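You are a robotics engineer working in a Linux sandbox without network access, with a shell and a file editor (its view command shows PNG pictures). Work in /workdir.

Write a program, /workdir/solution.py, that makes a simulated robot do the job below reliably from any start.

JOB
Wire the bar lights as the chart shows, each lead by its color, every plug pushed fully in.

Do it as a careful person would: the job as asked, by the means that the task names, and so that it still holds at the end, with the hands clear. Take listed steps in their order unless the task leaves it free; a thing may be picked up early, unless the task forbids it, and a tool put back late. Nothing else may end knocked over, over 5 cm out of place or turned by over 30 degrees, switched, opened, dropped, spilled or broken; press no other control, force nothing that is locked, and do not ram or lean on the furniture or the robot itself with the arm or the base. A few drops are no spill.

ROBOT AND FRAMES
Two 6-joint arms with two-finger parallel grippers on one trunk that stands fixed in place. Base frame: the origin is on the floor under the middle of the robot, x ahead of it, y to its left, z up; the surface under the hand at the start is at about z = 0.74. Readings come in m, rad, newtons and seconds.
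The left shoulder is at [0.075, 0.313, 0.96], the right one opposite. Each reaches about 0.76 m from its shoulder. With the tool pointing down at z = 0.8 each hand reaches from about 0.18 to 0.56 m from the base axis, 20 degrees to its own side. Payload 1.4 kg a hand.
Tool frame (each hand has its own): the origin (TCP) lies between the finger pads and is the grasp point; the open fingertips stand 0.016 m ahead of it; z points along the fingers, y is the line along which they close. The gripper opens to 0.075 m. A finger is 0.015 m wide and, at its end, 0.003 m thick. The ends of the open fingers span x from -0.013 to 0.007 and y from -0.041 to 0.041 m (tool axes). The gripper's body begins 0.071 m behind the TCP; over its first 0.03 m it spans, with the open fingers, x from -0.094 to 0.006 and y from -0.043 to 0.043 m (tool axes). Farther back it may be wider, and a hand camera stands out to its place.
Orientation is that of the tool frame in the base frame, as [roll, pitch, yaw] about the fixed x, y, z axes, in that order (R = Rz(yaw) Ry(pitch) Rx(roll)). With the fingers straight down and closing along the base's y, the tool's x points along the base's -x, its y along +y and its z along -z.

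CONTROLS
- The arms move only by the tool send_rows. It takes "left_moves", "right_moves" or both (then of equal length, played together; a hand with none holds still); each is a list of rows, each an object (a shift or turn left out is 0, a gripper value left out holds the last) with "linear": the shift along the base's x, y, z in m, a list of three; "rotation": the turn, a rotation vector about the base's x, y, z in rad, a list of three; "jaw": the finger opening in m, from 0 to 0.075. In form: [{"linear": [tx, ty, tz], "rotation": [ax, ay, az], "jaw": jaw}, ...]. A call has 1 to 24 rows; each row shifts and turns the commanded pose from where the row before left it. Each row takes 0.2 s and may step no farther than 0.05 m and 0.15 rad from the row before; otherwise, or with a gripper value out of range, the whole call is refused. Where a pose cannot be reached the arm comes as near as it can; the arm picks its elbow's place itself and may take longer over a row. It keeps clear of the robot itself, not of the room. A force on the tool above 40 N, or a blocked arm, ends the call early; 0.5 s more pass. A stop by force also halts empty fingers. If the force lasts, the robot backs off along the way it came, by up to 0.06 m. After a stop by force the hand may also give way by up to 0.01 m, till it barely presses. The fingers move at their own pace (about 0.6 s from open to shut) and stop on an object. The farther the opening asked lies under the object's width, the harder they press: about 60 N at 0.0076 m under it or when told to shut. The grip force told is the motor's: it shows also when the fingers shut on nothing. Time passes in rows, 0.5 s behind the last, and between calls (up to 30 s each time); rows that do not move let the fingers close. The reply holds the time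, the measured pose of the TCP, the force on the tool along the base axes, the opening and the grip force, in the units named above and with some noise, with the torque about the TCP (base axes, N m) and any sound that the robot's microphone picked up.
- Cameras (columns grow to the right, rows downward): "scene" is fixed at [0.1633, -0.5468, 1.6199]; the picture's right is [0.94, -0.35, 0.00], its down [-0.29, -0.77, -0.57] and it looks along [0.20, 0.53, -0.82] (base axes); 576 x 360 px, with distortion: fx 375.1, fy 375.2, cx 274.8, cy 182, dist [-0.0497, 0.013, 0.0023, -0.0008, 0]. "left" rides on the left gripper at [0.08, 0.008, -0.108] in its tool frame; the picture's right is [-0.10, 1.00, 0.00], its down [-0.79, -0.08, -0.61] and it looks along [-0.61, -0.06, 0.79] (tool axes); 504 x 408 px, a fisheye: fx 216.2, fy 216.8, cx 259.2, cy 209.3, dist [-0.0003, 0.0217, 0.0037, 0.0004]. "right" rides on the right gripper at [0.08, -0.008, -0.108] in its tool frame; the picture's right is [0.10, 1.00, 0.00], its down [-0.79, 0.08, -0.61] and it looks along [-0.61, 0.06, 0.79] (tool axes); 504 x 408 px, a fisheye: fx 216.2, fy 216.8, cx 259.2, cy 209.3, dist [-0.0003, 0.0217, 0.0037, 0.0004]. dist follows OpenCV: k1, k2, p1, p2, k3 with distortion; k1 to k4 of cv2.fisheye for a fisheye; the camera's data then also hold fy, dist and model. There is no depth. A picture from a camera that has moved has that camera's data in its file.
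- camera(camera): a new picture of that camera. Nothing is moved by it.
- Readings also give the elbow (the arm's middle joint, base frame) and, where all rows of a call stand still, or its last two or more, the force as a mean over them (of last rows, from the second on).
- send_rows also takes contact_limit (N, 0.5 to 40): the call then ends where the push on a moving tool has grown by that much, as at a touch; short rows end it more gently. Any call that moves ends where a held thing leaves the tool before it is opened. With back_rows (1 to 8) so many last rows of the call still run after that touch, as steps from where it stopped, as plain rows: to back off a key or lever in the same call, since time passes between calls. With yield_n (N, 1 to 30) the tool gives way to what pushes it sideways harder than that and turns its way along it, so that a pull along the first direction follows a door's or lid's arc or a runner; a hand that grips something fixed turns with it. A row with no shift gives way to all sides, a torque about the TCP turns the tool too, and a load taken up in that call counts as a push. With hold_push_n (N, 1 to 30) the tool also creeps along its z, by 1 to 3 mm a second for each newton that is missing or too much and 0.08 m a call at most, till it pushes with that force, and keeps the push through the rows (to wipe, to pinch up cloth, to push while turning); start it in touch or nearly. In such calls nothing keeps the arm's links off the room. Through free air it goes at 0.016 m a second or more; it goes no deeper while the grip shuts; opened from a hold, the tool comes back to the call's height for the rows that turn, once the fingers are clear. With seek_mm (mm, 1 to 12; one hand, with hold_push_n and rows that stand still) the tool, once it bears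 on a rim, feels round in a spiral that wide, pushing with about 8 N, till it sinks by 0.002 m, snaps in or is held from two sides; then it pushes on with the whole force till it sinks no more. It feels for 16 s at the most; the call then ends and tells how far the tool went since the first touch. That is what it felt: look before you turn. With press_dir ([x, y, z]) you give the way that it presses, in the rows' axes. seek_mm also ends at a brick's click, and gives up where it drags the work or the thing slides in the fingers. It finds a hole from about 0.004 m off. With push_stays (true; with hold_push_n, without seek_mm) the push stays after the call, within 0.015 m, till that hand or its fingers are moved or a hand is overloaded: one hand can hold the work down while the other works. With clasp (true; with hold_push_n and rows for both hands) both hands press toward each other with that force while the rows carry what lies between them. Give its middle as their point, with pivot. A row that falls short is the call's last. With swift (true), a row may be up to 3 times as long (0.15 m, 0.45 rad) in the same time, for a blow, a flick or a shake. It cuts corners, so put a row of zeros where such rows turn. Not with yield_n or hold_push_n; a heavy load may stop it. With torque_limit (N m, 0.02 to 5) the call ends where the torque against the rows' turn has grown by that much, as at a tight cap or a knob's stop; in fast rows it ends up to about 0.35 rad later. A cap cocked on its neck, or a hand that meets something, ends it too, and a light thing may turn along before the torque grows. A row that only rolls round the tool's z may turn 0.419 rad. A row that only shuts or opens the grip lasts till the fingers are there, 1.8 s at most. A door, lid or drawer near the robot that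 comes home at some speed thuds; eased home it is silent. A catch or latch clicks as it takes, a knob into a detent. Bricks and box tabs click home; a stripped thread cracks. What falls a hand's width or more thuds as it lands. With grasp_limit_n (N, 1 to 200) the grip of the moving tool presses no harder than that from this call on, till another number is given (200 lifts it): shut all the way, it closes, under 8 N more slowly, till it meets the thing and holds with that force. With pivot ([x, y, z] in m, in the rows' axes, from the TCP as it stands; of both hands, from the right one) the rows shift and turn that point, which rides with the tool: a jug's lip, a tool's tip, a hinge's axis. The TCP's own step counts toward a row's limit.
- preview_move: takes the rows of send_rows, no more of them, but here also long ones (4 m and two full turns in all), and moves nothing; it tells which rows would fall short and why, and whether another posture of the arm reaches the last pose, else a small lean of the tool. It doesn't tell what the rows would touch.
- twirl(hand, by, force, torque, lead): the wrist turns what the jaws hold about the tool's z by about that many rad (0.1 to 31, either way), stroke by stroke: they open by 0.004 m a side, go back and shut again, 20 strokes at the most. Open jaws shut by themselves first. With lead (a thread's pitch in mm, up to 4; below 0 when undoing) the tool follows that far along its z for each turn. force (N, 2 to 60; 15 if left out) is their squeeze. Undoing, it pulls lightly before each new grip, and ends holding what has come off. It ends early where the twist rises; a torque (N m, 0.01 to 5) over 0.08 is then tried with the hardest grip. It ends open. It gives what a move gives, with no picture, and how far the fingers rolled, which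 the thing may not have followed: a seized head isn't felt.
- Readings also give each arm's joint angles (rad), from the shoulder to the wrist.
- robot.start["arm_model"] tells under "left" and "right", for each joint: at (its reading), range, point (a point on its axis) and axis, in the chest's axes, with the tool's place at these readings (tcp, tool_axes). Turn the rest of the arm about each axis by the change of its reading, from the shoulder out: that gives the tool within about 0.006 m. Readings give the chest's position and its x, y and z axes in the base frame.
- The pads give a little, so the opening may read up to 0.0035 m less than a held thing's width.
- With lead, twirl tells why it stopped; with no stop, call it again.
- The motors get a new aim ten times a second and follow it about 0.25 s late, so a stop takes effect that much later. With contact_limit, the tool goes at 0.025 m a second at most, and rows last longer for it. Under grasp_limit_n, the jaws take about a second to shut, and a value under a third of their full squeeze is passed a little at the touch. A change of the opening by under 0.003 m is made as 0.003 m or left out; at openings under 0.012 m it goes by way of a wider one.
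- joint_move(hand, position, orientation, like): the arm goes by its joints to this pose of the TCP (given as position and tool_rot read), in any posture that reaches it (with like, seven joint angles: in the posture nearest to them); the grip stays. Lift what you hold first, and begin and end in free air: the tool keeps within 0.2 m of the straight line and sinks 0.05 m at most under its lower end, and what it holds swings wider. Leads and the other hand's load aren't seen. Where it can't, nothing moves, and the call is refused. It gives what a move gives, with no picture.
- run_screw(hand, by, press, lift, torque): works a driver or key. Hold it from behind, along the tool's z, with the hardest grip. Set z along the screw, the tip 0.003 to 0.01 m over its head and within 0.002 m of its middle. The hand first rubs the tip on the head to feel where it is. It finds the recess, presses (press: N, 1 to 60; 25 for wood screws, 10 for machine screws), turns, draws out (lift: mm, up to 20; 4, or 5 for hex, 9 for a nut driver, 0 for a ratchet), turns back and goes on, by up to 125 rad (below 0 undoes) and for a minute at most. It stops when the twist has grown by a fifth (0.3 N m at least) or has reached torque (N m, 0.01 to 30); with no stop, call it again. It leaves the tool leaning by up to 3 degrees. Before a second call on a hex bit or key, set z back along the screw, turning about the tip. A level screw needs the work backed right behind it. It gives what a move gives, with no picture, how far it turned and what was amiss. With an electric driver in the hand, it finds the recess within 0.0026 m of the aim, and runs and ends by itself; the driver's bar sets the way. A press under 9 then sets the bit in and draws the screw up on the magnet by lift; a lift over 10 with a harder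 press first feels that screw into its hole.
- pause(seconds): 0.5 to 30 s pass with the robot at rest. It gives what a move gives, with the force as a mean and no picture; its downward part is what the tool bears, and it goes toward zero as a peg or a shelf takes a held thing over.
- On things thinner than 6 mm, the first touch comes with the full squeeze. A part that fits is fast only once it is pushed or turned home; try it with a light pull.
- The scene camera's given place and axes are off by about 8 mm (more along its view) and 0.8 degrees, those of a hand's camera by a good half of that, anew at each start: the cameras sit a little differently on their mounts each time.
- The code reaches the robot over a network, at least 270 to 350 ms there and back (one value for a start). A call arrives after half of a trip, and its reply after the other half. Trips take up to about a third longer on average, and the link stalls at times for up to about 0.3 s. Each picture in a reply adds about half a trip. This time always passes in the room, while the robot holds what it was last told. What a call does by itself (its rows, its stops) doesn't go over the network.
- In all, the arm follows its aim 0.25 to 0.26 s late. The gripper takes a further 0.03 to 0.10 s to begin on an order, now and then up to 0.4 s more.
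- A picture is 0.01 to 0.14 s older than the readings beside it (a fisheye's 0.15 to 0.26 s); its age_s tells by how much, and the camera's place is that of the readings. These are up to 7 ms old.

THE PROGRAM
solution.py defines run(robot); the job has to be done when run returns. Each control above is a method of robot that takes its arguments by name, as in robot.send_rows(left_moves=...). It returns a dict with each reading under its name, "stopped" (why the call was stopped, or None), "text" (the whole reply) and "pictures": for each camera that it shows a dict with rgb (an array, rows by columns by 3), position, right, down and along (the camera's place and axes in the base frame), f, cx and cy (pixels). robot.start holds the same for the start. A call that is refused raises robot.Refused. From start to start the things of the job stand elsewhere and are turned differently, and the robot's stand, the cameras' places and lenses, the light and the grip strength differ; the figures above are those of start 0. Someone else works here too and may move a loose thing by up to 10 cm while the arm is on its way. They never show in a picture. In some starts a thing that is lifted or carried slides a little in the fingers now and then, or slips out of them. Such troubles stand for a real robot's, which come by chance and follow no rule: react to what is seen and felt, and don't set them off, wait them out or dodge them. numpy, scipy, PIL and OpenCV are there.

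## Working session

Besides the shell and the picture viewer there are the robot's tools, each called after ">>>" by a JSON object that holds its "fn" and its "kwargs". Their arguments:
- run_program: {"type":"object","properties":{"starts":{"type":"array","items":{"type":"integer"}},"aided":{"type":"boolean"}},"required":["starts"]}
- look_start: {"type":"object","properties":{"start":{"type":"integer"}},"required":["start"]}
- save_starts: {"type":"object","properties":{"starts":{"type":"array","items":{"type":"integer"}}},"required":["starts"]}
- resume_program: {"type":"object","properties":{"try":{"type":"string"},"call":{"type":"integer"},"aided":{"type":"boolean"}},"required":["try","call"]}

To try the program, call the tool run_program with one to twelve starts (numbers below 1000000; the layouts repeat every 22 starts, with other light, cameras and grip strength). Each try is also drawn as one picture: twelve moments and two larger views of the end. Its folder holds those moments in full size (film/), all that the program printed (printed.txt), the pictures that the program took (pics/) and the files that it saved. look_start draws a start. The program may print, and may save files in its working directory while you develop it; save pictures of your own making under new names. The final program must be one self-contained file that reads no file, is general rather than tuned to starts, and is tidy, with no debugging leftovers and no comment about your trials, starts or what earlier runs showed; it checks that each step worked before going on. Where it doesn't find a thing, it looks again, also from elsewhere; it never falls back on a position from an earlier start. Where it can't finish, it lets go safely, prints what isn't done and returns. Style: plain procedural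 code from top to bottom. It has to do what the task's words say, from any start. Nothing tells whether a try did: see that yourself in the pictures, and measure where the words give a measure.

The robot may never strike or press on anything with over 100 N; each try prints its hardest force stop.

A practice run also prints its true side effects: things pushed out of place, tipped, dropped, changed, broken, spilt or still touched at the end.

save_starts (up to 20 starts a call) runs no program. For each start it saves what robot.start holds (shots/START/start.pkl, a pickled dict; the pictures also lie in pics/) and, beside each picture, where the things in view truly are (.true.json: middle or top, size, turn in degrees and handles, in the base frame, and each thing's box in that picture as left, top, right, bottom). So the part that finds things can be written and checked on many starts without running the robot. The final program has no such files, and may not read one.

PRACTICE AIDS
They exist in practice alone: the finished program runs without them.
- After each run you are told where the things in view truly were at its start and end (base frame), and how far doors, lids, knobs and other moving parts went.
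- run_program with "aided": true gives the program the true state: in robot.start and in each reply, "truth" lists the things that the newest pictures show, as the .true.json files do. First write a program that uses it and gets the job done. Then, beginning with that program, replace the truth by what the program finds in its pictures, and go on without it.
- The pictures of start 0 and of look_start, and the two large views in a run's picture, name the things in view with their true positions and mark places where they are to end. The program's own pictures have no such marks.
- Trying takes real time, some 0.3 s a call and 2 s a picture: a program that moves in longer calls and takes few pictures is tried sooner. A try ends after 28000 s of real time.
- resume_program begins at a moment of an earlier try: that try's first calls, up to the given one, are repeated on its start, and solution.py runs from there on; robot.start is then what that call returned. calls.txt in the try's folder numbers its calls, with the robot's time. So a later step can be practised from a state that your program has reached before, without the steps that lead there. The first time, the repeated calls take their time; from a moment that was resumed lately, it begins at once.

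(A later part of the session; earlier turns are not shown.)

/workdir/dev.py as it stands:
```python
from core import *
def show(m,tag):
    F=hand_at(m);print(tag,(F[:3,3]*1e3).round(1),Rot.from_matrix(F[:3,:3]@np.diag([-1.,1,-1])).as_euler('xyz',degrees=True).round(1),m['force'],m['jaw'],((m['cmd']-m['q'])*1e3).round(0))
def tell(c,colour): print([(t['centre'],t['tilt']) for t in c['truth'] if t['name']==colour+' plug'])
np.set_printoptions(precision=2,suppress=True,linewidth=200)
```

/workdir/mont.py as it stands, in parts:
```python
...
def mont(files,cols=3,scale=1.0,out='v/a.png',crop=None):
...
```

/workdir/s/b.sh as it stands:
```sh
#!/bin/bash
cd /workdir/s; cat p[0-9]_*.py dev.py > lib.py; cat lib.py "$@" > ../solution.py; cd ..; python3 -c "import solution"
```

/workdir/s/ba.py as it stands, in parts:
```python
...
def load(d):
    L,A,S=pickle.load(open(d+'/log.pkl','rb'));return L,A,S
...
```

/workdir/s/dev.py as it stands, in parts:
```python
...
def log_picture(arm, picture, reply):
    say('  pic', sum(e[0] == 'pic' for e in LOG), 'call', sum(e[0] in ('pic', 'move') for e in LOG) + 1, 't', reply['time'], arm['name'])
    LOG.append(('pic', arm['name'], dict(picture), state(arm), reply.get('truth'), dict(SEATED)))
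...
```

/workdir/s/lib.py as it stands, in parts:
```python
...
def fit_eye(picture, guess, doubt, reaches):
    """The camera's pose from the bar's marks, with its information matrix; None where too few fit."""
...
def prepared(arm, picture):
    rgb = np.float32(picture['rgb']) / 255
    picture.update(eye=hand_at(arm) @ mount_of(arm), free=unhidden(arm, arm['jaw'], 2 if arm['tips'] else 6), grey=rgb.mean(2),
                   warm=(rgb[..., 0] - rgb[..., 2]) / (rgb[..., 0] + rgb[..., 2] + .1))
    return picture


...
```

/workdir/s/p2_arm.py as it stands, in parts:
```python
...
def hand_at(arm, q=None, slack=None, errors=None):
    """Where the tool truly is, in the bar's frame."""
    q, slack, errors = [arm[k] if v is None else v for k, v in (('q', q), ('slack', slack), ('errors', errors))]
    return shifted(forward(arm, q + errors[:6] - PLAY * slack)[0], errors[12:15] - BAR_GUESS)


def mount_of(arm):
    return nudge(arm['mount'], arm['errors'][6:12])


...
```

```bash
cd /workdir/s; cat p4_plugs.py p5_grip.py p6_insert.py p9_main.py; cat ba.py; cat ../mont.py
```

```text
# ---------------------------------------------------------------- finding plugs

COLOURS = ['black', 'yellow', 'green', 'red', 'blue']
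# A plug's frame lies in the middle of its body, with x along the pin.
BODY = np.array([(x * a, y * b, z * c) for x, y, z in product((-1, 1), repeat=3)
                 for a, b, c in ((12.5, 5, 5), (11.5, 6, 5), (11.5, 5, 6))]) * MM
RING = np.array([(0, np.cos(t), np.sin(t)) for t in np.arange(8) * np.pi / 4])
BOOT = np.r_[RING * .004 - .0125 * X, RING * .003 - .023 * X]
STUB = np.r_[RING * .002 - .023 * X, RING * .002 - .031 * X]
PIN_TIP = .0225 * X
# The table is mapped in cells of a millimetre, at the height of a lying plug's axis.
CORNER = np.array([-.2, -.44])
GRID = np.dstack([*(np.mgrid[:440, :840] * MM + CORNER[:, None, None]), np.full((440, 840), .006)])
CLUTTER = np.zeros((5, 440, 840), bool)      # where each lead was last seen
LOOSE = {colour: [] for colour in COLOURS}   # the loose plugs as last seen: pose, blur
SEATED = {}                                  # socket: the colour that is in it


def cells(points):
    return np.clip(np.int32(np.rint((points[..., :2] - CORNER) / MM)), 0, [439, 839])


def cast(eye, points):
    """Where these points appear on the table's map from a camera at eye."""
    return (eye + (points - eye) * (eye[2] - .006) / np.maximum(eye[2] - points[:, 2:], .01))[:, :2]


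def tints(rgb):
    """How surely each pixel has each lead's colour, for colours given relative to the table's."""
    r, g, b = np.moveaxis(rgb, -1, 0)
    hues = np.clip([(np.minimum(r, 1.25 * g) - b) / (r + .15) / .5 - .25, (g - np.maximum(r, b)) / (g + .15) / .4,
                    (r - np.maximum(1.3 * g, b)) / (r + .15) / .55, (b - np.maximum(r, g)) / (b + .15) / .45], 0, 1)
    dark = np.clip((.58 - rgb.max(-1)) / .26, 0, 1) * np.clip(1.4 - 2 * hues.max(0), 0, 1)
    return np.concatenate([dark[None], hues])


def table_view(picture):
    """The picture laid on the table's map: the colours, and how blurred (mm) each cell is; inf where hidden."""
    eye = picture['eye'][:3, 3]
    uv = project(picture, picture['eye'], GRID)
    distance = np.linalg.norm(GRID - eye, axis=-1)
    blur = np.float32(distance / picture['f'] * np.sqrt(distance / (eye[2] - .006)) / MM)
    hidden = np.uint8((sample(picture['free'], uv) < .9) | (GRID[..., 1] > .383))
    seated = [([-.04, SOCKETS[s] - .007, .017], [0, SOCKETS[s] + .007, .032]) for s in SEATED]
    solids = [np.array(list(product(*zip(low, high)))) for low, high in list(OBSTACLES[:13]) + seated]
    solids.append(np.array([(CHART_FOOT + z * CHART_LEAN, y, z) for y in (-.21, .21) for z in (0, .9 * eye[2])]))
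    for corners in solids:
        outline = (cast(eye, corners) - CORNER)[:, ::-1] / MM
        cv2.fillConvexPoly(hidden, cv2.convexHull(np.int32(outline)), 1)
    blur[cv2.dilate(hidden, np.ones((3, 3))) > 0] = np.inf
    rgb = sample(np.float32(picture['rgb']), uv, cv2.INTER_CUBIC)
    table = rgb[(blur < 3) & (GRID[..., 0] > -.17)][::7]
    picture['white'] = np.median(table, 0) if len(table) > 300 else np.percentile(picture['rgb'], 85, (0, 1))
    return tints(rgb / np.float32(picture['white'] + 1)), blur


def outside(corners, points):
    """How far the points lie outside the corners' convex outline; negative inside."""
    hull = corners[cv2.convexHull(np.float32(corners), returnPoints=False)[:, 0]]
    normals = (np.roll(hull, -1, 0) - hull)[:, ::-1] * [1, -1]
    normals /= np.linalg.norm(normals, axis=1)[:, None] + 1e-12
    return (points @ normals.T - (hull * normals).sum(1)).max(1)


def lying(x, y, yaw):
    return frame([x, y, .006], turn(yaw * Z))


def fit_lying(eye, tint, blur, spot):
    """The lying plug near this spot that explains the colour best: its pose, the misfit and the share in view."""
    i, j = cells(spot)
    window = np.s_[max(0, i - 36):i + 37, max(0, j - 36):j + 37]
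    points, values, shown = GRID[window].reshape(-1, 3)[:, :2], tint[window].ravel(), np.isfinite(blur[window]).ravel()

    def beyond(x, chosen):
        return np.min([outside(cast(eye, place(lying(*x[:3]), part)), points[chosen]) for part in (BODY, BOOT, STUB)], 0) / MM - x[3]

    def misfit(x, chosen, soft):
        return np.r_[.5 - .5 * np.tanh(beyond(x, chosen) / soft) - values[chosen], 2 * x[3]]

    def refined(x, band, soft):
        near = abs(beyond(x, slice(None))) < band
        fit = least_squares(misfit, x, args=(near & shown, soft), x_scale=[MM, MM, .08, 1], loss='soft_l1', f_scale=.3, max_nfev=8)
        return fit.x, np.sqrt(np.mean(fit.fun ** 2)), shown[near].mean()

    some = shown & (np.arange(len(shown)) % 3 == 0)
    x = min(([*spot, yaw, 0] for yaw in np.arange(16) * np.pi / 8), key=lambda x: (misfit(x, some, 2) ** 2).sum())
    x = min((refined(np.add(x, [0, 0, flip, 0]), 7, 2)[0] for flip in (0, np.pi)), key=lambda x: (misfit(x, shown, 1.5) ** 2).sum())
    x, error, share = refined(x, 3, 1)
    return lying(*x[:3]), error + .1 * max(0, abs(x[3]) - 1), share


def note_plugs(picture):
    """Brings the map and the list of loose plugs up to date from a picture."""
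    colours, blur = table_view(picture)
    sharp = blur < 2
    CLUTTER[:, sharp] = colours[:, sharp] > .45
    for colour, tint in zip(COLOURS, colours):
        if list(SEATED.values()).count(colour) == 2:
            continue
        thick = cv2.morphologyEx(np.uint8((tint > .5) & (blur < 2.1)), cv2.MORPH_OPEN, cv2.getStructuringElement(cv2.MORPH_ELLIPSE, (8, 8)))
        _, _, sizes, middles = cv2.connectedComponentsWithStats(thick)
        found = []
        for size, middle in zip(sizes[1:], middles[1:]):
            if 120 < size[4] < 1000 and max(size[2:4]) < 65:
                spot = middle[::-1] * MM + CORNER
                pose, misfit, share = fit_lying(picture['eye'][:3, 3], tint, blur, spot)
                picture.setdefault('fits', []).append((colour, pose, misfit, share, blur[tuple(cells(spot))], size[4]))  #DEV
                if misfit < .3 and share > .3:
                    found.append((pose, blur[tuple(cells(spot))] / min(1, share + .15) ** 2))
        for pose, old_blur in LOOSE[colour]:
            same = [k for k, (new, _) in enumerate(found) if np.linalg.norm(new[:3, 3] - pose[:3, 3]) < .02]
            if same and found[same[0]][1] > max(1.3, old_blur):
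                found[same[0]] = pose, old_blur
            elif not same and blur[tuple(cells(place(pose, BODY)).T)].max() > 1.6:
                found.append((pose, old_blur))
        LOOSE[colour] = found


AREA = np.array(list(product([-.18, -.155, -.13, -.105, -.08, -.055, -.03, -.008, .066, .085, .11, .135, .16, .18],
                             np.arange(-.39, .37, .025), [.006])))


def find_plugs(robot, colour, count):
    """Looks about, first where they are suspected, till count loose plugs of this colour are seen well."""
    unseen = np.ones(len(AREA))
    for _ in range(14):
        if sum(blur < 1.8 for _, blur in LOOSE[colour]) >= count or unseen.max() < .6:
            break
        interest = 1. + 3 * cv2.dilate(np.uint8(CLUTTER[COLOURS.index(colour)]), np.ones((41, 41)))[tuple(cells(AREA).T)]
        for pose, blur in LOOSE[colour]:
            interest += 60 * (blur >= 1.8) * (np.linalg.norm(AREA - pose[:3, 3], axis=1) < .04)
        arm, q = best_view(AREA, interest * unseen ** 3 + 1e-6)
        travel(robot, arm, q, 0)
        picture = look(robot, arm)
        note_plugs(picture)
        unseen = np.minimum(unseen, 1 - sharpness(picture, picture['free'], picture['eye'], AREA))
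    return [pose for pose, blur in sorted(LOOSE[colour], key=lambda seen: seen[1] >= 1.8) if blur < 4][:count]


# ---------------------------------------------------------------- taking plugs up and laying them down

FINGERTIP = np.array([.0005, 0, .016])
OPENING = .022
# Grips on a lying plug: from the pin's side (1) or the cord's (0), pitch, roll about the plug.
GRIPS = list(product([0], (30, 24, 38, 12, 0), range(-45, 46, 5))) + list(product([1], (0, 12, 24), range(-45, 46, 5)))


def fit_to_insert(grip):
    return grip[0] == 0 and grip[1] > 20 and abs(grip[2]) <= 15


def grip_on(plug, grip, above=0):
    """The tool's pose for this grip: the fingertips on the surface that the plug lies on, or that much above it."""
    back, pitch, roll = grip
    axes = plug[:3, :3] @ turn(np.radians(roll) * X)
    hand = frame(place(plug, -.002 * X), axes) @ hand_pose([0, 0, 0], 180 * back, pitch) @ frame(-FINGERTIP)
    tips = np.concatenate([finger_points(OPENING, side)[0] for side in (-1, 1)])
    height = place(hand, tips)[:, 2].min() - (plug[2, 3] - .006)
    return shifted(hand, (above - height) * axes[:, 2] / axes[2, 2])


def held_by(grip):
    """Where a plug taken with this grip lies in the tool's frame."""
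    return np.linalg.inv(grip_on(lying(0, 0, 0), (*grip[:2], 0)))


def before_socket(socket, held, distance):
    """The tool's pose at which the held plug's pin points at the socket from this distance."""
    return frame([-distance, SOCKETS[socket], HOLE_HEIGHT] - PIN_TIP) @ np.linalg.inv(held)


def reaches(arm, poses, margin=.06):
    q = None
    for pose in poses:
        q = joints_for(arm, pose, q, margin)
        if q is None or q[2] < .45:
            return False
    return True


def sockets_in_reach(arm, sockets, held):
    return [s for s in sockets if reaches(arm, [before_socket(s, held, .04), before_socket(s, held, -.03)], .12)]


def room_for(plug, grip):
    return clearance(place(grip_on(plug, grip), gripper_points(OPENING)))


def crowded(plug, colour):
    """Whether another lead lies where the fingertips have to go."""
    spots = place(plug, np.array(list(product(np.arange(-10, 8), (-14, -12, -10, -8, 8, 10, 12, 14), [0]))) * MM)
    return np.delete(CLUTTER, COLOURS.index(colour), 0).any(0)[tuple(cells(spots).T)].sum() > 4


def best_grip(plug, colour, sockets, worst=9.):
    """The cheapest way to take a plug, as cost, arm and grip; None where there is none."""
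    options, tight = [], crowded(plug, colour)
    for arm in ARMS.values():
        serves = plug[0, 3] < 0 and not tight and sockets_in_reach(arm, sockets, held_by(GRIPS[0]))
        for grip in GRIPS:
            cost = abs(grip[2]) / 12 + abs(grip[1] - 30 * (1 - grip[0])) / 50 + 2 * (not (serves and fit_to_insert(grip))) + 2 * tight
            options.append((cost + (arm['side'] > 0) * (plug[0, 3] > 0), arm, grip))
    best = None
    for cost, arm, grip in sorted(options, key=lambda option: option[0]):
        if cost >= worst:
            break
        room = room_for(plug, grip)
        cost += max(0, .005 - room) / .002
        if cost < worst and room > 0 and reaches(arm, [grip_on(plug, grip), grip_on(plug, grip, .045)]):
            best, worst = (cost, arm, grip), cost
    return best


def holding(arm):
    return .007 < arm['jaw'] < .0135


def take(robot, arm, colour, plug, grip):
    """Looks at the plug from close by, grips it and lifts it. False where it has moved or the grip fails."""
    travel(robot, arm, joints_for(arm, grip_on(plug, grip, .045), margin=0), OPENING)
    note_plugs(look(robot, arm))
    seen = [pose for pose, blur in LOOSE[colour] if np.linalg.norm(gap(pose, plug) * [1, 1, 1, 0, 0, .04]) < .014]
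    if not seen or room_for(seen[0], grip) < -.002:
        return False
    plug = seen[0]
    above = .0045 if crowded(plug, colour) else -.003
    glide(robot, arm, [grip_on(plug, grip, .016)])
    settle(robot, arm, grip_on(plug, grip, .016), .002, 3)
    glide(robot, arm, [grip_on(plug, grip, above)], .3)
    say('down', gap(hand_at(arm), grip_on(plug, grip))[:3] * 1e3, above)  #DEV
    set_jaw(robot, arm, 0)
    say('shut', gap(hand_at(arm), grip_on(plug, grip))[:3] * 1e3, arm['jaw'])  #DEV
    LOOSE[colour] = [(pose, blur + 1.8) for pose, blur in LOOSE[colour] if pose is not plug]
    if not holding(arm):
        set_jaw(robot, arm, OPENING)
    glide(robot, arm, [grip_on(plug, grip, .045)], .4)
    if not holding(arm):
        LOOSE[colour].append((plug, 3.))
    return holding(arm)


def resting_place(arm, grip, colour, sockets, other, wish):
    """A clear spot near wish where this hand can lay its plug down and from which the plug can be put in."""
    others = np.delete(CLUTTER, COLOURS.index(colour), 0).any(0)
    free = cv2.distanceTransform(np.uint8(~others), cv2.DIST_L2, 3) * MM
    options = []
    for x, y, yaw in RNG.uniform([-.14, wish[1] - .15, -2.2], [-.045, wish[1] + .15, 2.2], (1500, 3)):
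        plug = lying(x, y, yaw)
        along = place(plug, np.outer([.015, 0, -.015, -.07], X))
        away = plug[:2, 3] - other[:2]
        if -.175 < along[3, 0] < -.03 and abs(y) < .33 and np.linalg.norm(away) < .34:
            bend = abs(np.angle(np.exp(1j * yaw) / complex(*away)))
            options.append((np.linalg.norm(plug[:2, 3] - wish[:2]) / .1 + bend + abs(yaw) / 2
                            + max(0, .028 - free[tuple(cells(along[:3]).T)].min()) / .003, plug))
    fallback = None
    for _, plug in sorted(options, key=lambda option: option[0]):
        if reaches(arm, [grip_on(plug, grip), grip_on(plug, grip, .05)]) and room_for(plug, grip) > .005:
            fallback = plug if fallback is None else fallback
            if all(best_grip(plug @ frame([0, 0, 0], heading(off)), colour, sockets, .6) for off in (-15, 15)):
                return plug
    return fallback


def let_go(robot, arm, colour, plug, grip):
    """Lowers the held plug to the table and leaves it there."""
    glide(robot, arm, [grip_on(plug, grip, .001)], .4)
    set_jaw(robot, arm, OPENING)
    glide(robot, arm, [grip_on(plug, grip, .05)], .4)
    LOOSE[colour].append((plug, 3.))
    note_plugs(look(robot, arm))


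def carry_over(robot, arm, grip, colour, sockets, other):
    """Hoists a whole lead by the held plug and lays it out straight before the bar."""
    hand, path = hand_at(arm), [arm['q']]
    way = np.r_[(other - hand[:3, 3])[:2], 0]
    for angle in np.radians([15, 30, 45, 60, 75]):
        spot = hand[:3, 3] + way * .7 * (1 - np.cos(angle)) + .47 * np.sin(angle) * Z
        path.append(nearest(arm, frame(np.minimum(spot, [.13, 1, 1]), hand[:3, :3]), path[-1], .01))
    for y in np.arange(-.36, 0, .03):
        landing = np.array([-.09, y, .42])
        over = nearest(arm, frame(landing + .09 * Z, hand[:3, :3]), path[-1], .01)
        if np.linalg.norm(hand_at(arm, over)[:3, 3] - landing - .09 * Z) < .015:
            break
    plug = resting_place(arm, grip, colour, sockets, landing + .04 * Y, landing + .36 * Y)
    end = grip_on(plug, grip, .04)
    last = joints_for(arm, end, margin=0)
    down = [nearest(arm, frame(landing + (end[:3, 3] - landing) * s, hand_at(arm, over + (last - over) * s)[:3, :3]),
                    over + (last - over) * s, .01) for s in np.arange(0, 1, .125)]
    say('over', hand_at(arm, path[-1])[:3, 3] * 1e3, landing * 1e3, plug[:2, 3] * 1e3, plug[:2, 0])  #DEV
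    LOOSE[colour] = [(lying(*landing[:2] + .03 * Y[:2], -np.pi / 2), 9.)]
    CLUTTER[COLOURS.index(colour)] = False
    for stretch, pace in ((path[1:], .6), ([over], .5), (down + [last], .5)):
        if not drive(robot, arm, stretch, pace) or not holding(arm):
            return
    let_go(robot, arm, colour, plug, grip)


# ---------------------------------------------------------------- plugging in

def pin_from(arm, held, socket):
    """Where the pin's tip is, measured from the socket's mouth."""
    return place(hand_at(arm) @ held, PIN_TIP) - [0, SOCKETS[socket], HOLE_HEIGHT]


def push_home(robot, arm, held, socket):
    """Pushes the pin in till the plug snaps. The soft joints are led by the torque that each has to bear."""
    rest, hand = arm['command'], hand_at(arm)
    lever = place(hand @ held, PIN_TIP) - hand[:3, 3]
    lead = forward(arm, arm['q'])[1].T @ np.r_[X, np.cross(lever, X)] / STIFFNESS
    arm['snapped'] = False
    for force in (4, 9):
        command(robot, arm, [rest + force * lead], force / 40)
        say('push', force, pin_from(arm, held, socket) * 1e3, arm['force'])  #DEV
    for force in (12, 15, 18, 21):
        if arm['cut short'] or arm['snapped']:
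            break
        step = gap(forward(arm, rest + force * lead)[0], forward(arm, arm['command'])[0])
        way = step[:3] / np.linalg.norm(step[:3])
        send(robot, arm, [{'linear': list(step[:3] / 8), 'rotation': list(step[3:] / 4)}] * 4 + [{}] * 4,
             hold_push_n=force * way[0], press_dir=list(way))
        arm['command'] = arm['q'] if arm['cut short'] else rest + force * lead
        say('push', force, pin_from(arm, held, socket) * 1e3, arm['force'], gap(hand_at(arm), hand)[3:] * 57)  #DEV
    if not arm['cut short']:
        command(robot, arm, [rest + 2 * lead], .4)
    say('eased', pin_from(arm, held, socket) * 1e3, arm['force'], gap(hand_at(arm), hand)[3:] * 57)  #DEV
    return arm['snapped']


def plug_in(robot, arm, colour, socket, held):
    travel(robot, arm, joints_for(arm, shifted(before_socket(socket, held, .03), .04 * Z), margin=0), pace=.7)
    for attempt in range(4):
        glide(robot, arm, [before_socket(socket, held, .022)])
        picture = look(robot, arm)
        LOG.append(('held', colour, socket, held))  #DEV
        learn_from(arm, picture, picture['eye'])
        if not holding(arm):
            return False
        glide(robot, arm, [before_socket(socket, held, .004)], .3)
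        settle(robot, arm, before_socket(socket, held, .004), .0012, 3)
        say('aimed', pin_from(arm, held, socket) * 1e3)  #DEV
        glide(robot, arm, [before_socket(socket, held, -.001)], .3)
        say('touch', pin_from(arm, held, socket) * 1e3)  #DEV
        if push_home(robot, arm, held, socket):
            set_jaw(robot, arm, OPENING)
            say('open', pin_from(arm, held, socket) * 1e3)  #DEV
            arm['command'] = arm['q']
            glide(robot, arm, [shifted(hand_at(arm), [-.005, 0, .05])], .4)
            SEATED[socket] = colour
            note_plugs(look(robot, arm))
            return True
        arm['command'] = arm['q']
    glide(robot, arm, [before_socket(socket, held, .03)])
    return False


# ---------------------------------------------------------------- the job

def wire(robot, colour, ends):
    for attempt in range(12):
        sockets = [s for s in ends if s not in SEATED]
        if not sockets:
            return True
        plugs = find_plugs(robot, colour, len(sockets))
        anchors = [np.array([-.03, SOCKETS[s], 0]) for s in ends if s in SEATED]
        options = []
        for plug in plugs:
            way = best_grip(plug, colour, sockets)
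            if way:
                far = min(abs(plug[1, 3] - SOCKETS[s]) for s in sockets)
                options.append((way[0] + 8 * far * (plug[0, 3] < 0), way[1], way[2], plug))
        say('==', colour, [p[:2, 3] * 1e3 for p in plugs], [(round(o[0], 1), o[1]['name'], o[2]) for o in options], LOG[-1][0] == 'pic' and len(LOG))  #DEV
        if not options:
            return False
        _, arm, grip, plug = min(options, key=lambda option: option[0])
        others = anchors + [p[:3, 3] for p in plugs if p is not plug] + [place(plug, -.3 * X)]
        tight = crowded(plug, colour)
        if not take(robot, arm, colour, plug, grip):
            continue
        held = held_by(grip)
        within = sockets_in_reach(arm, sockets, held)
        if not anchors and max(plug[0, 3], others[0][0]) > .03:
            carry_over(robot, arm, (*grip[:2], 0), colour, sockets, others[0])
        elif within and fit_to_insert(grip) and not tight:
            socket = min(within, key=lambda s: abs(SOCKETS[s] - plug[1, 3]))
            if not plug_in(robot, arm, colour, socket, held):
                return False
        else:
            spot = resting_place(arm, (*grip[:2], 0), colour, sockets, others[0], plug[:3, 3])
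            say('rest', spot[:2, 3] * 1e3, spot[:2, 0])  #DEV
            travel(robot, arm, joints_for(arm, grip_on(spot, (*grip[:2], 0), .05), margin=0), pace=.7)
            let_go(robot, arm, colour, spot, (*grip[:2], 0))


def job(robot):
    for name in ('left', 'right'):
        ARMS[name] = new_arm(robot.start, name)
    for arm in ARMS.values():
        study_bar(robot, arm)
    chart = dict(black=('driver OUT', 'dimmer IN'), yellow=('dimmer OUT', 'splitter IN'), green=('splitter A', 'white IN'),
                 red=('splitter B', 'amber IN'), blue=('splitter C', 'blue IN'))
    for colour in ('yellow', 'black', 'blue', 'red', 'green'):
        if not wire(robot, colour, chart[colour]):
            say('FAILED', colour)
            break


from lib import *
import lib, glob, sys
def load(d):
    L,A,S=pickle.load(open(d+'/log.pkl','rb'));return L,A,S
def pics(d,recal=False):
    L,A,S=load(d);out=[]
    if len(A['left']['errors'])>15 or recal:
        for a in A.values(): a['errors']=a['errors'][:15];a['views']=[]
        for e in L:
            if e[0]=='pic' and len(A[e[1]]['views'])<12:
                arm=A[e[1]];arm.update(q=e[3]['q'],slack=e[3]['slack'],jaw=float(e[3]['jaw']))
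                p=prepared(arm,dict(e[2]));lib.say=lambda *a:0;learn_from(arm,p,p['eye'])
    for e in L:
        if e[0]=='pic':
            arm=dict(A[e[1]]);arm.update(q=e[3]['q'],slack=e[3]['slack'],jaw=float(e[3]['jaw']))
            p=prepared(arm,dict(e[2]));p['arm']=arm;p['truth']=e[4];out.append(p)
    return out,A,S
import sys,cv2,numpy as np
def mont(files,cols=3,scale=1.0,out='v/a.png',crop=None):
    ims=[]
    for f in files:
        im=cv2.imread(f) if isinstance(f,str) else f
        if crop: im=im[crop[1]:crop[3],crop[0]:crop[2]]
        if scale!=1: im=cv2.resize(im,None,fx=scale,fy=scale,interpolation=cv2.INTER_CUBIC)
        im=im.copy()
        if isinstance(f,str): cv2.putText(im,f.split('/')[-1][:-4],(3,14),0,0.5,(255,0,255),1)
        ims.append(im)
    H=max(i.shape[0] for i in ims);W=max(i.shape[1] for i in ims)
    ims=[cv2.copyMakeBorder(i,0,H-i.shape[0],0,W-i.shape[1],0) for i in ims]
    while len(ims)%cols: ims.append(np.zeros_like(ims[0]))
    cv2.imwrite(out,np.vstack([np.hstack(ims[i:i+cols]) for i in range(0,len(ims),cols)]))
if __name__=='__main__':
    mont(sys.argv[3:],int(sys.argv[1]),float(sys.argv[2]))
```

```bash
cd /workdir/s; sed -i "s/, 't', reply\['time'\], arm/, arm/" dev.py; ./b.sh; grep -n "reply\['time'\]" dev.py
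```

```text
9:    if extra or reply['stopped']: say('  !', reply['time'], reply['stopped'], extra)
```

>>> {"fn": "run_program", "kwargs": {"starts": [0,1], "aided": true}}

```text
start 0: the program ran to its end; ended at 262 s after 116 calls; force stops 0; side effects: ul yellow lead a is still touched; picture: runs/022_start0/film.png
truly, at the start (base frame, m): black lead middle [0.344, 0.192, 0.743]; black plug middle [0.345, 0.384, 0.746], turned -31.0 degrees; black plug middle [0.343, 0.001, 0.746], turned -9.0 degrees; yellow lead middle [0.41, 0.105, 0.743]; yellow plug middle [0.4, 0.296, 0.746], turned -36.0 degrees; yellow plug middle [0.421, -0.087, 0.746], turned -55.0 degrees; green lead middle [0.568, 0.192, 0.744]; green plug middle [0.572, 0.383, 0.746], turned -104.0 degrees; green plug middle [0.592, 0.002, 0.746], turned -80.0 degrees; red lead middle [0.577, 0.119, 0.743]; red plug middle [0.581, 0.308, 0.746], turned -172.0 degrees; red plug middle [0.544, -0.069, 0.746], turned 7.0 degrees; blue lead middle [0.618, 0.089, 0.743]; blue plug middle [0.619, 0.28, 0.746], turned 13.0 degrees; blue plug middle [0.618, -0.103, 0.746], turned 11.0 degrees; brown mailer left front ear middle [0.327, -0.493, 0.741], turned to -0.0 degrees (shut 90.0, open 0.0)
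truly, at the end (base frame, m): black lead middle [0.344, 0.192, 0.743]; black plug middle [0.345, 0.384, 0.746], turned 29.0 degrees; black plug middle [0.343, 0.001, 0.746], turned 91.0 degrees; yellow lead middle [0.364, 0.088, 0.749]; yellow plug middle [0.424, 0.217, 0.774], turned -4.0 degrees; yellow plug middle [0.418, -0.088, 0.746], turned -141.0 degrees; green lead middle [0.568, 0.192, 0.744]; green plug middle [0.572, 0.383, 0.746], turned -104.0 degrees; green plug middle [0.592, 0.002, 0.746], turned -80.0 degrees; red lead middle [0.577, 0.119, 0.743]; red plug middle [0.581, 0.308, 0.746], turned -172.0 degrees; red plug middle [0.544, -0.069, 0.746], turned 7.0 degrees; blue lead middle [0.618, 0.089, 0.743]; blue plug middle [0.619, 0.28, 0.746], turned 13.0 degrees; blue plug middle [0.618, -0.103, 0.746], turned 11.0 degrees; red breaker middle [0.46, 0.48, 0.774], turned -90.0 degrees
truly, parts that move: brown mailer left front ear turns from 90 (shut) to 0 (open) degrees: -0 at the start, -0 to -0 on the way, -0 at the end
seated 0 takes 2 pushes 4

start 1: the program ran to its end; ended at 254 s after 116 calls; force stops 0; side effects: ul yellow lead a is still touched; picture: runs/022_start1/film.png
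truly, at the start (base frame, m): black lead middle [0.407, 0.138, 0.743]; black plug middle [0.469, 0.32, 0.746], turned 37.0 degrees; black plug middle [0.354, -0.046, 0.746], turned 9.0 degrees; yellow lead middle [0.348, -0.023, 0.743]; yellow plug middle [0.319, 0.166, 0.746], turned 22.0 degrees; yellow plug middle [0.383, -0.211, 0.746], turned 98.0 degrees; green lead middle [0.549, -0.008, 0.743]; green plug middle [0.55, 0.184, 0.746], turned 13.0 degrees; green plug middle [0.55, -0.199, 0.746], turned 14.0 degrees; red lead middle [0.566, -0.127, 0.743]; red plug middle [0.566, 0.064, 0.746], turned -32.0 degrees; red plug middle [0.566, -0.319, 0.746], turned -26.0 degrees; blue lead middle [0.619, -0.001, 0.743]; blue plug middle [0.62, 0.191, 0.746], turned -53.0 degrees; blue plug middle [0.619, -0.192, 0.746], turned -18.0 degrees; main breaker middle [0.35, 0.47, 0.774], turned -90.0 degrees
truly, at the end (base frame, m): black lead middle [0.407, 0.138, 0.743]; black plug middle [0.469, 0.32, 0.746], turned 37.0 degrees; black plug middle [0.354, -0.046, 0.746], turned -45.0 degrees; yellow lead middle [0.339, -0.009, 0.747]; yellow plug middle [0.42, 0.12, 0.77], turned 4.0 degrees; yellow plug middle [0.373, -0.188, 0.746], turned -168.0 degrees; green lead middle [0.549, -0.008, 0.743]; green plug middle [0.55, 0.184, 0.746], turned 13.0 degrees; green plug middle [0.55, -0.199, 0.746], turned 14.0 degrees; red lead middle [0.566, -0.127, 0.743]; red plug middle [0.566, 0.064, 0.746], turned -32.0 degrees; red plug middle [0.566, -0.319, 0.746], turned -26.0 degrees; blue lead middle [0.619, -0.001, 0.743]; blue plug middle [0.62, 0.191, 0.746], turned -53.0 degrees; blue plug middle [0.619, -0.192, 0.746], turned -18.0 degrees; main breaker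 middle [0.35, 0.47, 0.774], turned -90.0 degrees
truly, parts that move: brown mailer left front ear turns from 90 (shut) to 0 (open) degrees: -0 at the start, -0 to -0 on the way, -0 at the end
seated 0 takes 1 pushes 4
```

```bash
cd /workdir; tail -n +48 runs/022_start0/say.txt | cut -c1-220; echo; echo =======; tail -n +52 runs/022_start1/say.txt | cut -c1-220
```

```text
view [ 0.6  0.3  1.9  0.1  0.4 -0.1] 48
errors [ -1.5  10.5  -1.8  16.6  -6.4 -54.6  10.   -3.4  -6.1  -2.   -2.9   4.5  41.5 -79.7   4.3]
  pic 24 call 52 right
  pic 25 call 55 left
== yellow [array([-64.3, 217.2]), array([ -43.1, -166.1])] [(np.float64(0.6), 'left', (0, 30, 0)), (np.float64(1.9), 'left', (0, 30, 0))] 55
  pic 26 call 57 left
down [ 5.2 -1.4 11.7] -0.003
shut [-1.3 -0.7 11.6] 0.0
  pic 27 call 65 left
  pic 28 call 67 left
== yellow [array([ -44.6, -169. ]), array([-67.5, 215.9])] [(np.float64(2.0), 'left', (0, 30, 0)), (np.float64(0.6), 'left', (0, 30, 0))] 67
  pic 29 call 69 left
down [-0.5  1.   0.1] -0.003
shut [-4.1  1.3 -0.4] 0.011
  pic 30 call 76 left
view [ 0.3  0.7 -1.4  0.1 -0.5 -0.1] 43
aimed [-3.  -0.1  1.3]
touch [ 1.2 -1.2  0.5]
push 4 [ 2.6 -0.8  0.5] [-7.7  0.8  0.8]
push 9 [ 4.4 -0.5  1.1] [-10.5   0.    0.5]
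push 12 [ 5.3 -0.5  1. ] [-14.9   0.8   0.2] [-0.  -0.6  0.2]
  ! 196.5 stopped in row 8 (left hand): the arm was blocked; the commanded pose is now the measured one []
push 15 [-11.1   2.5  -5.9] [-1.6  0.1  0.1] [ 0.5  3.  -0.1]
eased [-11.1   2.5  -5.9] [-1.6  0.1  0.1] [ 0.5  3.  -0.1]
  pic 31 call 87 left
view [-0.4 -0.1 -1.2 -0.  -0.4 -0.1] 43
aimed [-3.8  0.2 -0.1]
touch [ 0.1 -0.8  0.9]
push 4 [ 2.8 -0.8  1.4] [-5.5  0.9  1. ]
push 9 [ 4.  -0.8  1.6] [-10.9   0.7   0.1]
push 12 [ 5.3 -0.5  2.1] [-13.8   0.4   0.7] [ 0.1 -0.7  0.3]
  ! 218.8 stopped in row 8 (left hand): the arm was blocked; the commanded pose is now the measured one []
push 15 [-11.    1.9  -4.8] [-0.2  0.7  1.3] [ 0.6  3.  -0.1]
eased [-11.    1.9  -4.8] [-0.2  0.7  1.3] [ 0.6  3.  -0.1]
  pic 32 call 98 left
view [-0.3 -0.2 -1.   0.  -0.4 -0. ] 43
aimed [-4.1  0.6 -0.4]
touch [-0.  -0.8 -0.5]
push 4 [ 2.8 -0.5  1.3] [-4.4  0.6 -1.1]
push 9 [ 4.1 -0.4  1.4] [-11.    1.4   0.5]
push 12 [ 5.5 -0.5  1.7] [-14.6   0.8   0.4] [-0.3 -0.8  0.1]
  ! 238.5 stopped in row 8 (left hand): the arm was blocked; the commanded pose is now the measured one []
push 15 [-11.    3.1  -5.4] [-1.3  0.3  1.1] [ 0.4  2.8 -0. ]
eased [-11.    3.1  -5.4] [-1.3  0.3  1.1] [ 0.4  2.8 -0. ]
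  pic 33 call 107 left
view [-0.5 -0.3 -1.6  0.1 -0.7 -0. ] 42
aimed [-3.1  0.2  0.7]
touch [-2.4 -0.1 -1.9]
push 4 [ 2.6 -0.   0.1] [-6.6  1.9  0.8]
push 9 [4.3 0.3 0.8] [-10.2   0.7  -0.2]
push 12 [5.4 0.2 1.1] [-14.3   1.5  -0.2] [-0.4 -0.9  0. ]
  ! 259.7 stopped in row 8 (left hand): the arm was blocked; the commanded pose is now the measured one []
push 15 [-7.4  2.  -4.4] [-0.7 -0.4  0.1] [-0.   1.9 -0.2]
eased [-7.4  2.  -4.4] [-0.7 -0.4  0.1] [-0.   1.9 -0.2]
FAILED yellow

=======
  pic 25 call 54 right
  pic 26 call 56 right
== yellow [array([-146.3,  187.3]), array([ -81.2, -191.8])] [(np.float64(0.4), 'right', (0, 30, 0)), (np.float64(2.1), 'left', (0, 30, 0))] 56
  pic 27 call 59 right
down [ 0.9 -0.2  3.5] -0.003
shut [-1.3 -1.5  2.7] 0.0109
  pic 28 call 69 right
view [-0.5  0.6 -2.2 -0.1 -0.4 -0.1] 34
aimed [-3.   0.4 -0.4]
touch [ 0.2 -0.   0.3]
push 4 [ 6.8 -1.8  1.3] [-2.7  1.5  0.9]
push 9 [ 8.9 -3.   1.8] [-6.2  1.2  0.5]
push 12 [10.9 -4.3  2. ] [-15.4  -4.3  -0.2] [-0.4 -0.8 -0.6]
push 15 [12.8 -5.6  2.8] [-17.2  -2.4  -0.9] [-0.7 -0.3 -0.4]
push 18 [14.  -6.6  2.6] [-24.1  -7.8  -2.1] [-1.   0.5 -0.3]
  ! 175.7 stopped in row 8 (right hand): the arm was blocked; the commanded pose is now the measured one []
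push 21 [  3.8 -12.   -1.1] [-1.6 -3.3 -0.5] [-2.1  4.1  0.2]
eased [  3.8 -12.   -1.1] [-1.6 -3.3 -0.5] [-2.1  4.1  0.2]
  pic 29 call 80 right
view [-0.6  0.3 -3.9 -0.3 -0.6  0. ] 33
aimed [-4.1 -2.3 -3.1]
touch [0.1 0.5 0.2]
push 4 [ 6.9 -2.2  0.1] [-4.8  0.1  0.8]
push 9 [ 9.  -3.2  0. ] [-7.2  0.8  1.8]
push 12 [10.8 -4.4  0.4] [-14.4  -4.    0.1] [-0.3 -1.1 -0.6]
push 15 [12.2 -5.4  0.5] [-19.5  -8.1  -1.4] [-1.  -0.8 -0.8]
push 18 [14.  -6.5  1.3] [-21.7  -3.3  -0.8] [-1.2 -0.6 -0.8]
  ! 202.5 stopped in row 8 (right hand): the arm was blocked; the commanded pose is now the measured one []
push 21 [  4.3 -11.9  -2.5] [-0.1 -0.4 -0.4] [-2.1  3.1  0. ]
eased [  4.3 -11.9  -2.5] [-0.1 -0.4 -0.4] [-2.1  3.1  0. ]
  pic 30 call 93 right
view [-0.5  0.2 -3.5 -0.2 -0.8  0. ] 33
aimed [-4.2  0.9 -0.3]
touch [1.7 0.5 0.1]
push 4 [ 7.3 -0.3  1.9] [-4.4 -1.8  1.7]
push 9 [ 9.4 -1.4  2.4] [-9.7 -0.9  0.8]
push 12 [10.9 -2.3  2.2] [-15.1  -4.4  -0.1] [ 0.  -0.6 -0.7]
push 15 [12.6 -3.4  2.6] [-19.   -5.5  -1.5] [-0.3 -0.5 -0.8]
push 18 [14.1 -4.6  3.2] [-21.4  -4.2  -1.2] [-0.5 -0.2 -0.9]
  ! 227.7 stopped in row 8 (right hand): the arm was blocked; the commanded pose is now the measured one []
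push 21 [  4.  -10.6  -1.4] [-2.8 -3.4 -0.9] [-1.5  3.5 -0.3]
eased [  4.  -10.6  -1.4] [-2.8 -3.4 -0.9] [-1.5  3.5 -0.3]
  pic 31 call 105 right
view [-0.3  0.4 -2.2 -0.1 -0.4 -0. ] 33
aimed [-3.2  0.6 -1.7]
touch [-2.1 -3.5 -1.4]
push 4 [ 7.2 -5.4  2.1] [-4.  -0.1  0.1]
push 9 [ 9.1 -7.1  2.6] [-10.1  -2.9  -0.7]
push 12 [10.9 -7.9  2.9] [-15.6  -5.3   0.1] [-0.2 -1.3 -1. ]
push 15 [12.5 -9.   3.3] [-19.2  -5.8  -1.8] [-0.8 -1.  -1.1]
  ! 251.8 stopped in row 8 (right hand): the arm was blocked; the commanded pose is now the measured one []
push 18 [  0.3 -14.5  -2.5] [-1.5 -2.3  0.6] [-2.2  2.6  0.1]
eased [  0.3 -14.5  -2.5] [-1.5 -2.3  0.6] [-2.2  2.6  0.1]
FAILED yellow
```

```bash
cd /workdir; ls runs/022_start0/pics | grep png | tail -9; ls runs/022_start1/pics | grep png | tail -7; python3 - <<'E'
from mont import mont
import glob
a=sorted(glob.glob('runs/022_start0/pics/*.png'))[-8:]; b=sorted(glob.glob('runs/022_start1/pics/*.png'))[-5:]
mont([a[0],a[1],a[3],a[4],b[0],b[1]],3,1.0)
E
```

```text
072_left.png
075_left.png
085_left.png
087_left.png
090_left.png
098_left.png
111_left.png
124_left.png
135_left.png
070_right.png
072_right.png
076_right.png
088_right.png
101_right.png
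117_right.png
131_right.png
```

View /workdir/v/a.png

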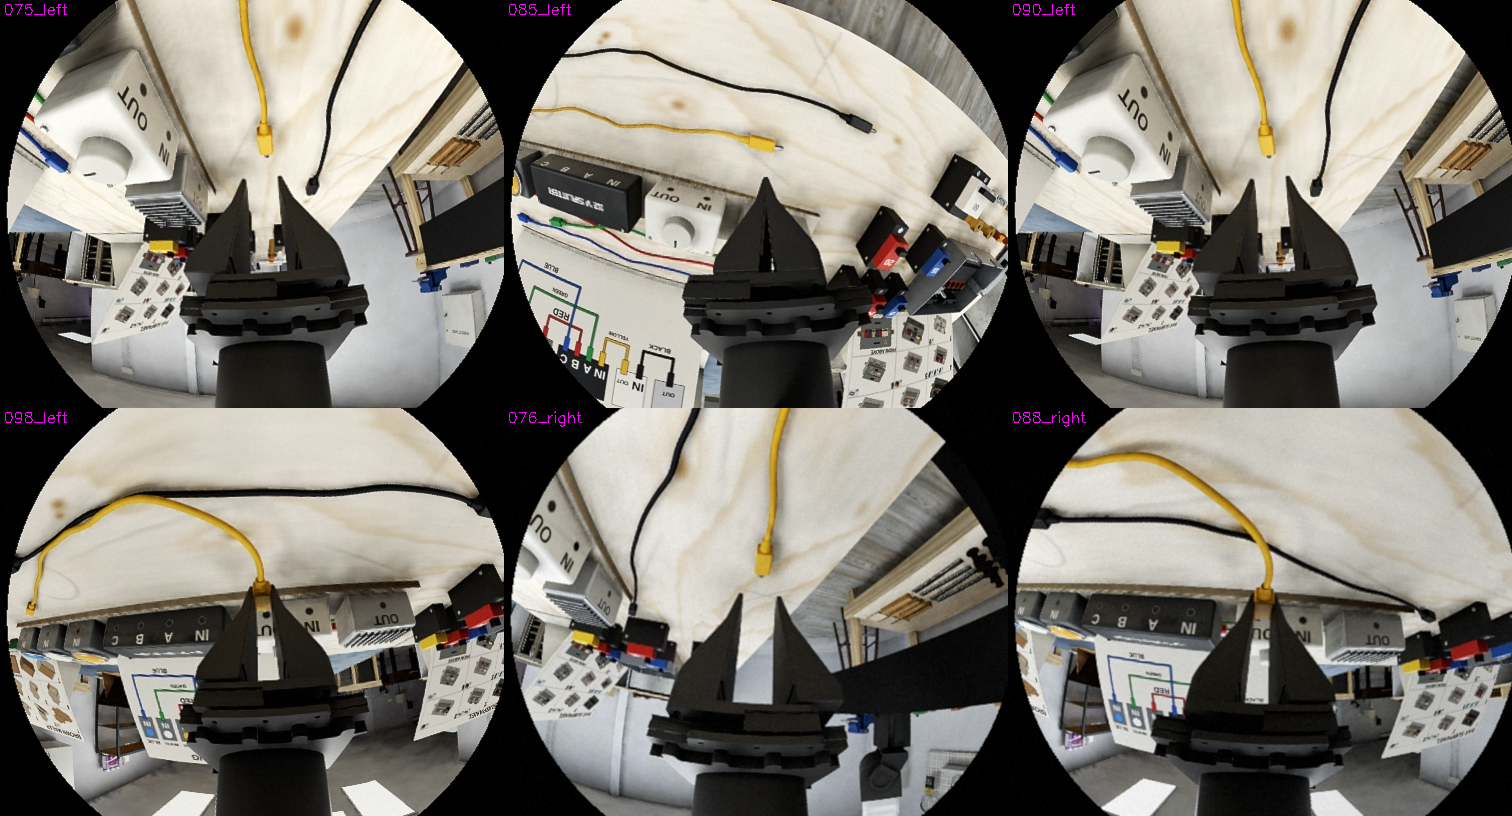

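```bash
cd /workdir; python3 - <<'E'
from mont import mont
import glob
a=sorted(glob.glob('runs/022_start0/pics/*.png'))[-4:]; b=sorted(glob.glob('runs/022_start1/pics/*.png'))[-4:]
mont(a+b,4,4.5,crop=(215,150,300,250))
E
tail -5 runs/022_start0/calls.txt | cut -c1-200
```

```text
112 251.4 s send_rows
113 254.2 s send_rows
114 256.7 s send_rows
115 259.7 s send_rows
116 261.8 s send_rows
```

View /workdir/v/a.png

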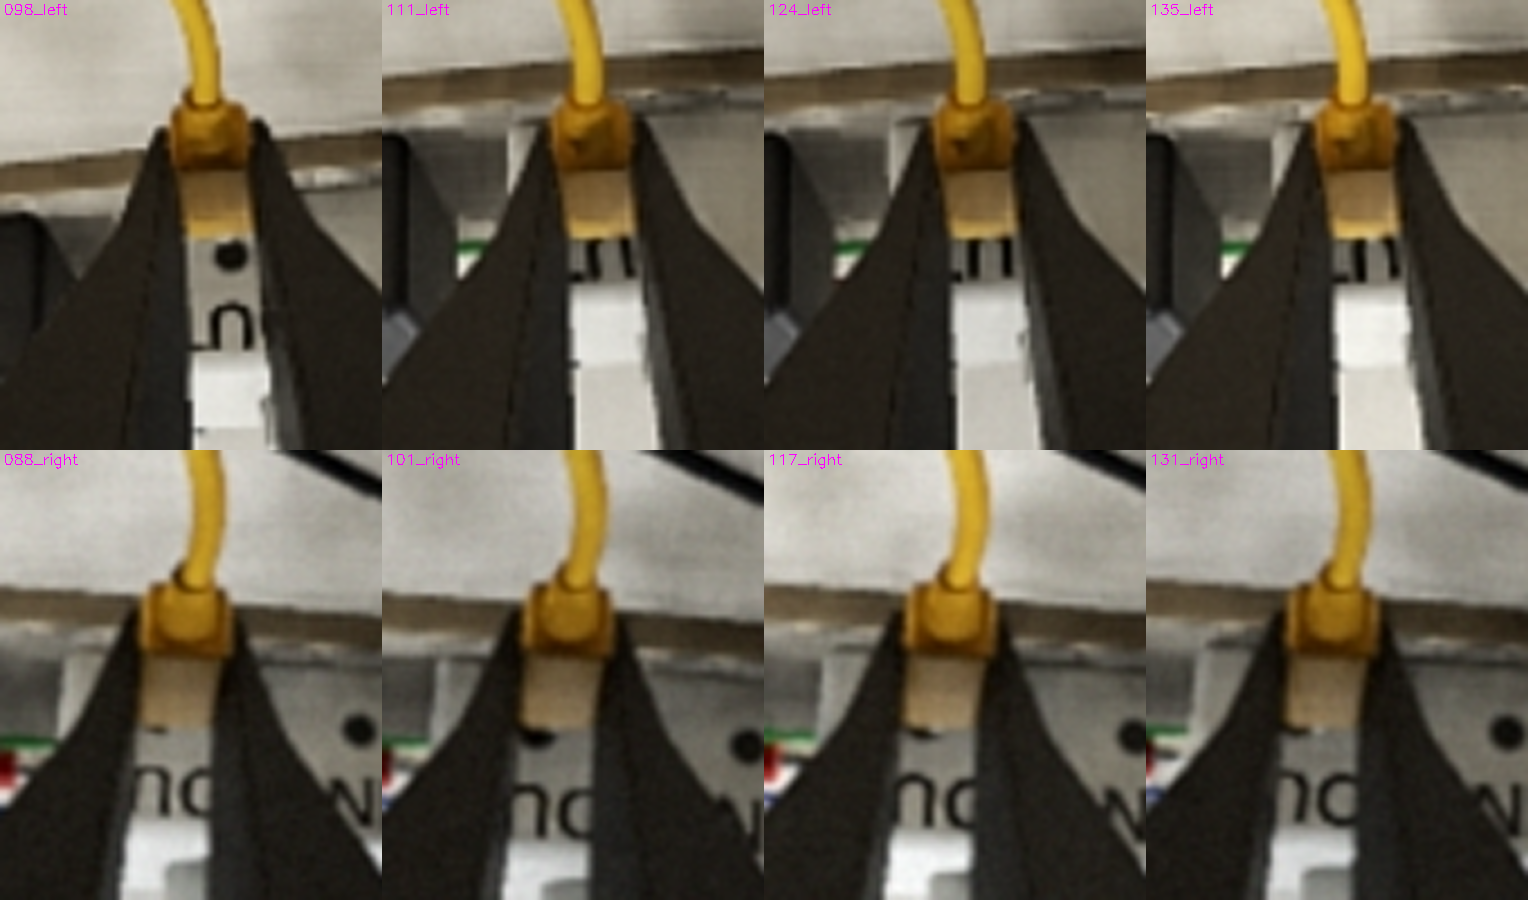

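```bash
cd /workdir/s; cat > t10.py <<'E'
from ba import *
LAY=pickle.load(open('lay.pkl','rb'))
for d in sys.argv[1:]:
    L,A,S=load('../runs/'+d); st=int(d.split('start')[1])%22
    bar=np.array(LAY[st][0]); print(d,bar)
    for i,e in enumerate(L):
        if e[0]=='held':
            p=L[i-1]; arm=dict(A[p[1]]);arm.update(q=p[3]['q'],slack=p[3]['slack'],jaw=float(p[3]['jaw']))
            pic=prepared(arm,dict(p[2]))
            fit=fit_eye(pic,pic['eye'],np.array([.02]*3+[.06]*3),(8,4,2.5))
            H=fit[0]@np.linalg.inv(mount_of(arm))
            T=H@e[3]
            tr=[t for t in p[4] if e[1]+' plug' in t['name']]
            pts=[np.array(t['middle'])-bar for t in tr]
            b=min(pts,key=lambda x:np.linalg.norm(x-T[:3,3]))
            print(e[1],p[1],'model',(hand_at(arm)@e[3])[:3,3]*1e3,'vis',T[:3,3]*1e3,'truth',b*1e3,'diff',(b-T[:3,3])*1e3)
    print(tr[0])
E
python3 t10.py 022_start0 022_start1
```

```text
022_start0 [0.5 0.1 0.7]Traceback (most recent call last):
  File "/workdir/s/t10.py", line 14, in <module>
    pts=[np.array(t['middle'])-bar for t in tr]
                  ~^^^^^^^^^^
KeyError: 'middle'
```

```bash
cd /workdir/s; python3 - <<'E'
from ba import *
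L,A,S=load('../runs/022_start0')
p=[e for e in L if e[0]=='pic'][-1]
for t in p[4]:
    if 'yellow' in str(t): print(t)
print(pickle.load(open('lay.pkl','rb'))[0][0].tolist())
E
```

```text
{'name': 'yellow lead', 'centre': [0.368, 0.088, 0.749], 'corners': [[0.415, 0.216, 0.774], [0.372, 0.203, 0.762], [0.409, -0.069, 0.746], [0.409, -0.069, 0.746]], 'top_z': 0.774}
{'name': 'yellow plug', 'centre': [0.435, 0.216, 0.776], 'size': [0.012, 0.012, 0.046], 'yaw': -6.0, 'tilt': 95, 'foot_top_z': [0.768, 0.784]}
{'name': 'yellow plug', 'centre': [0.418, -0.088, 0.746], 'size': [0.012, 0.012, 0.046], 'yaw': -148.0, 'tilt': 90, 'foot_top_z': [0.74, 0.752]}
[0.465, 0.07999999999999996, 0.74]
```

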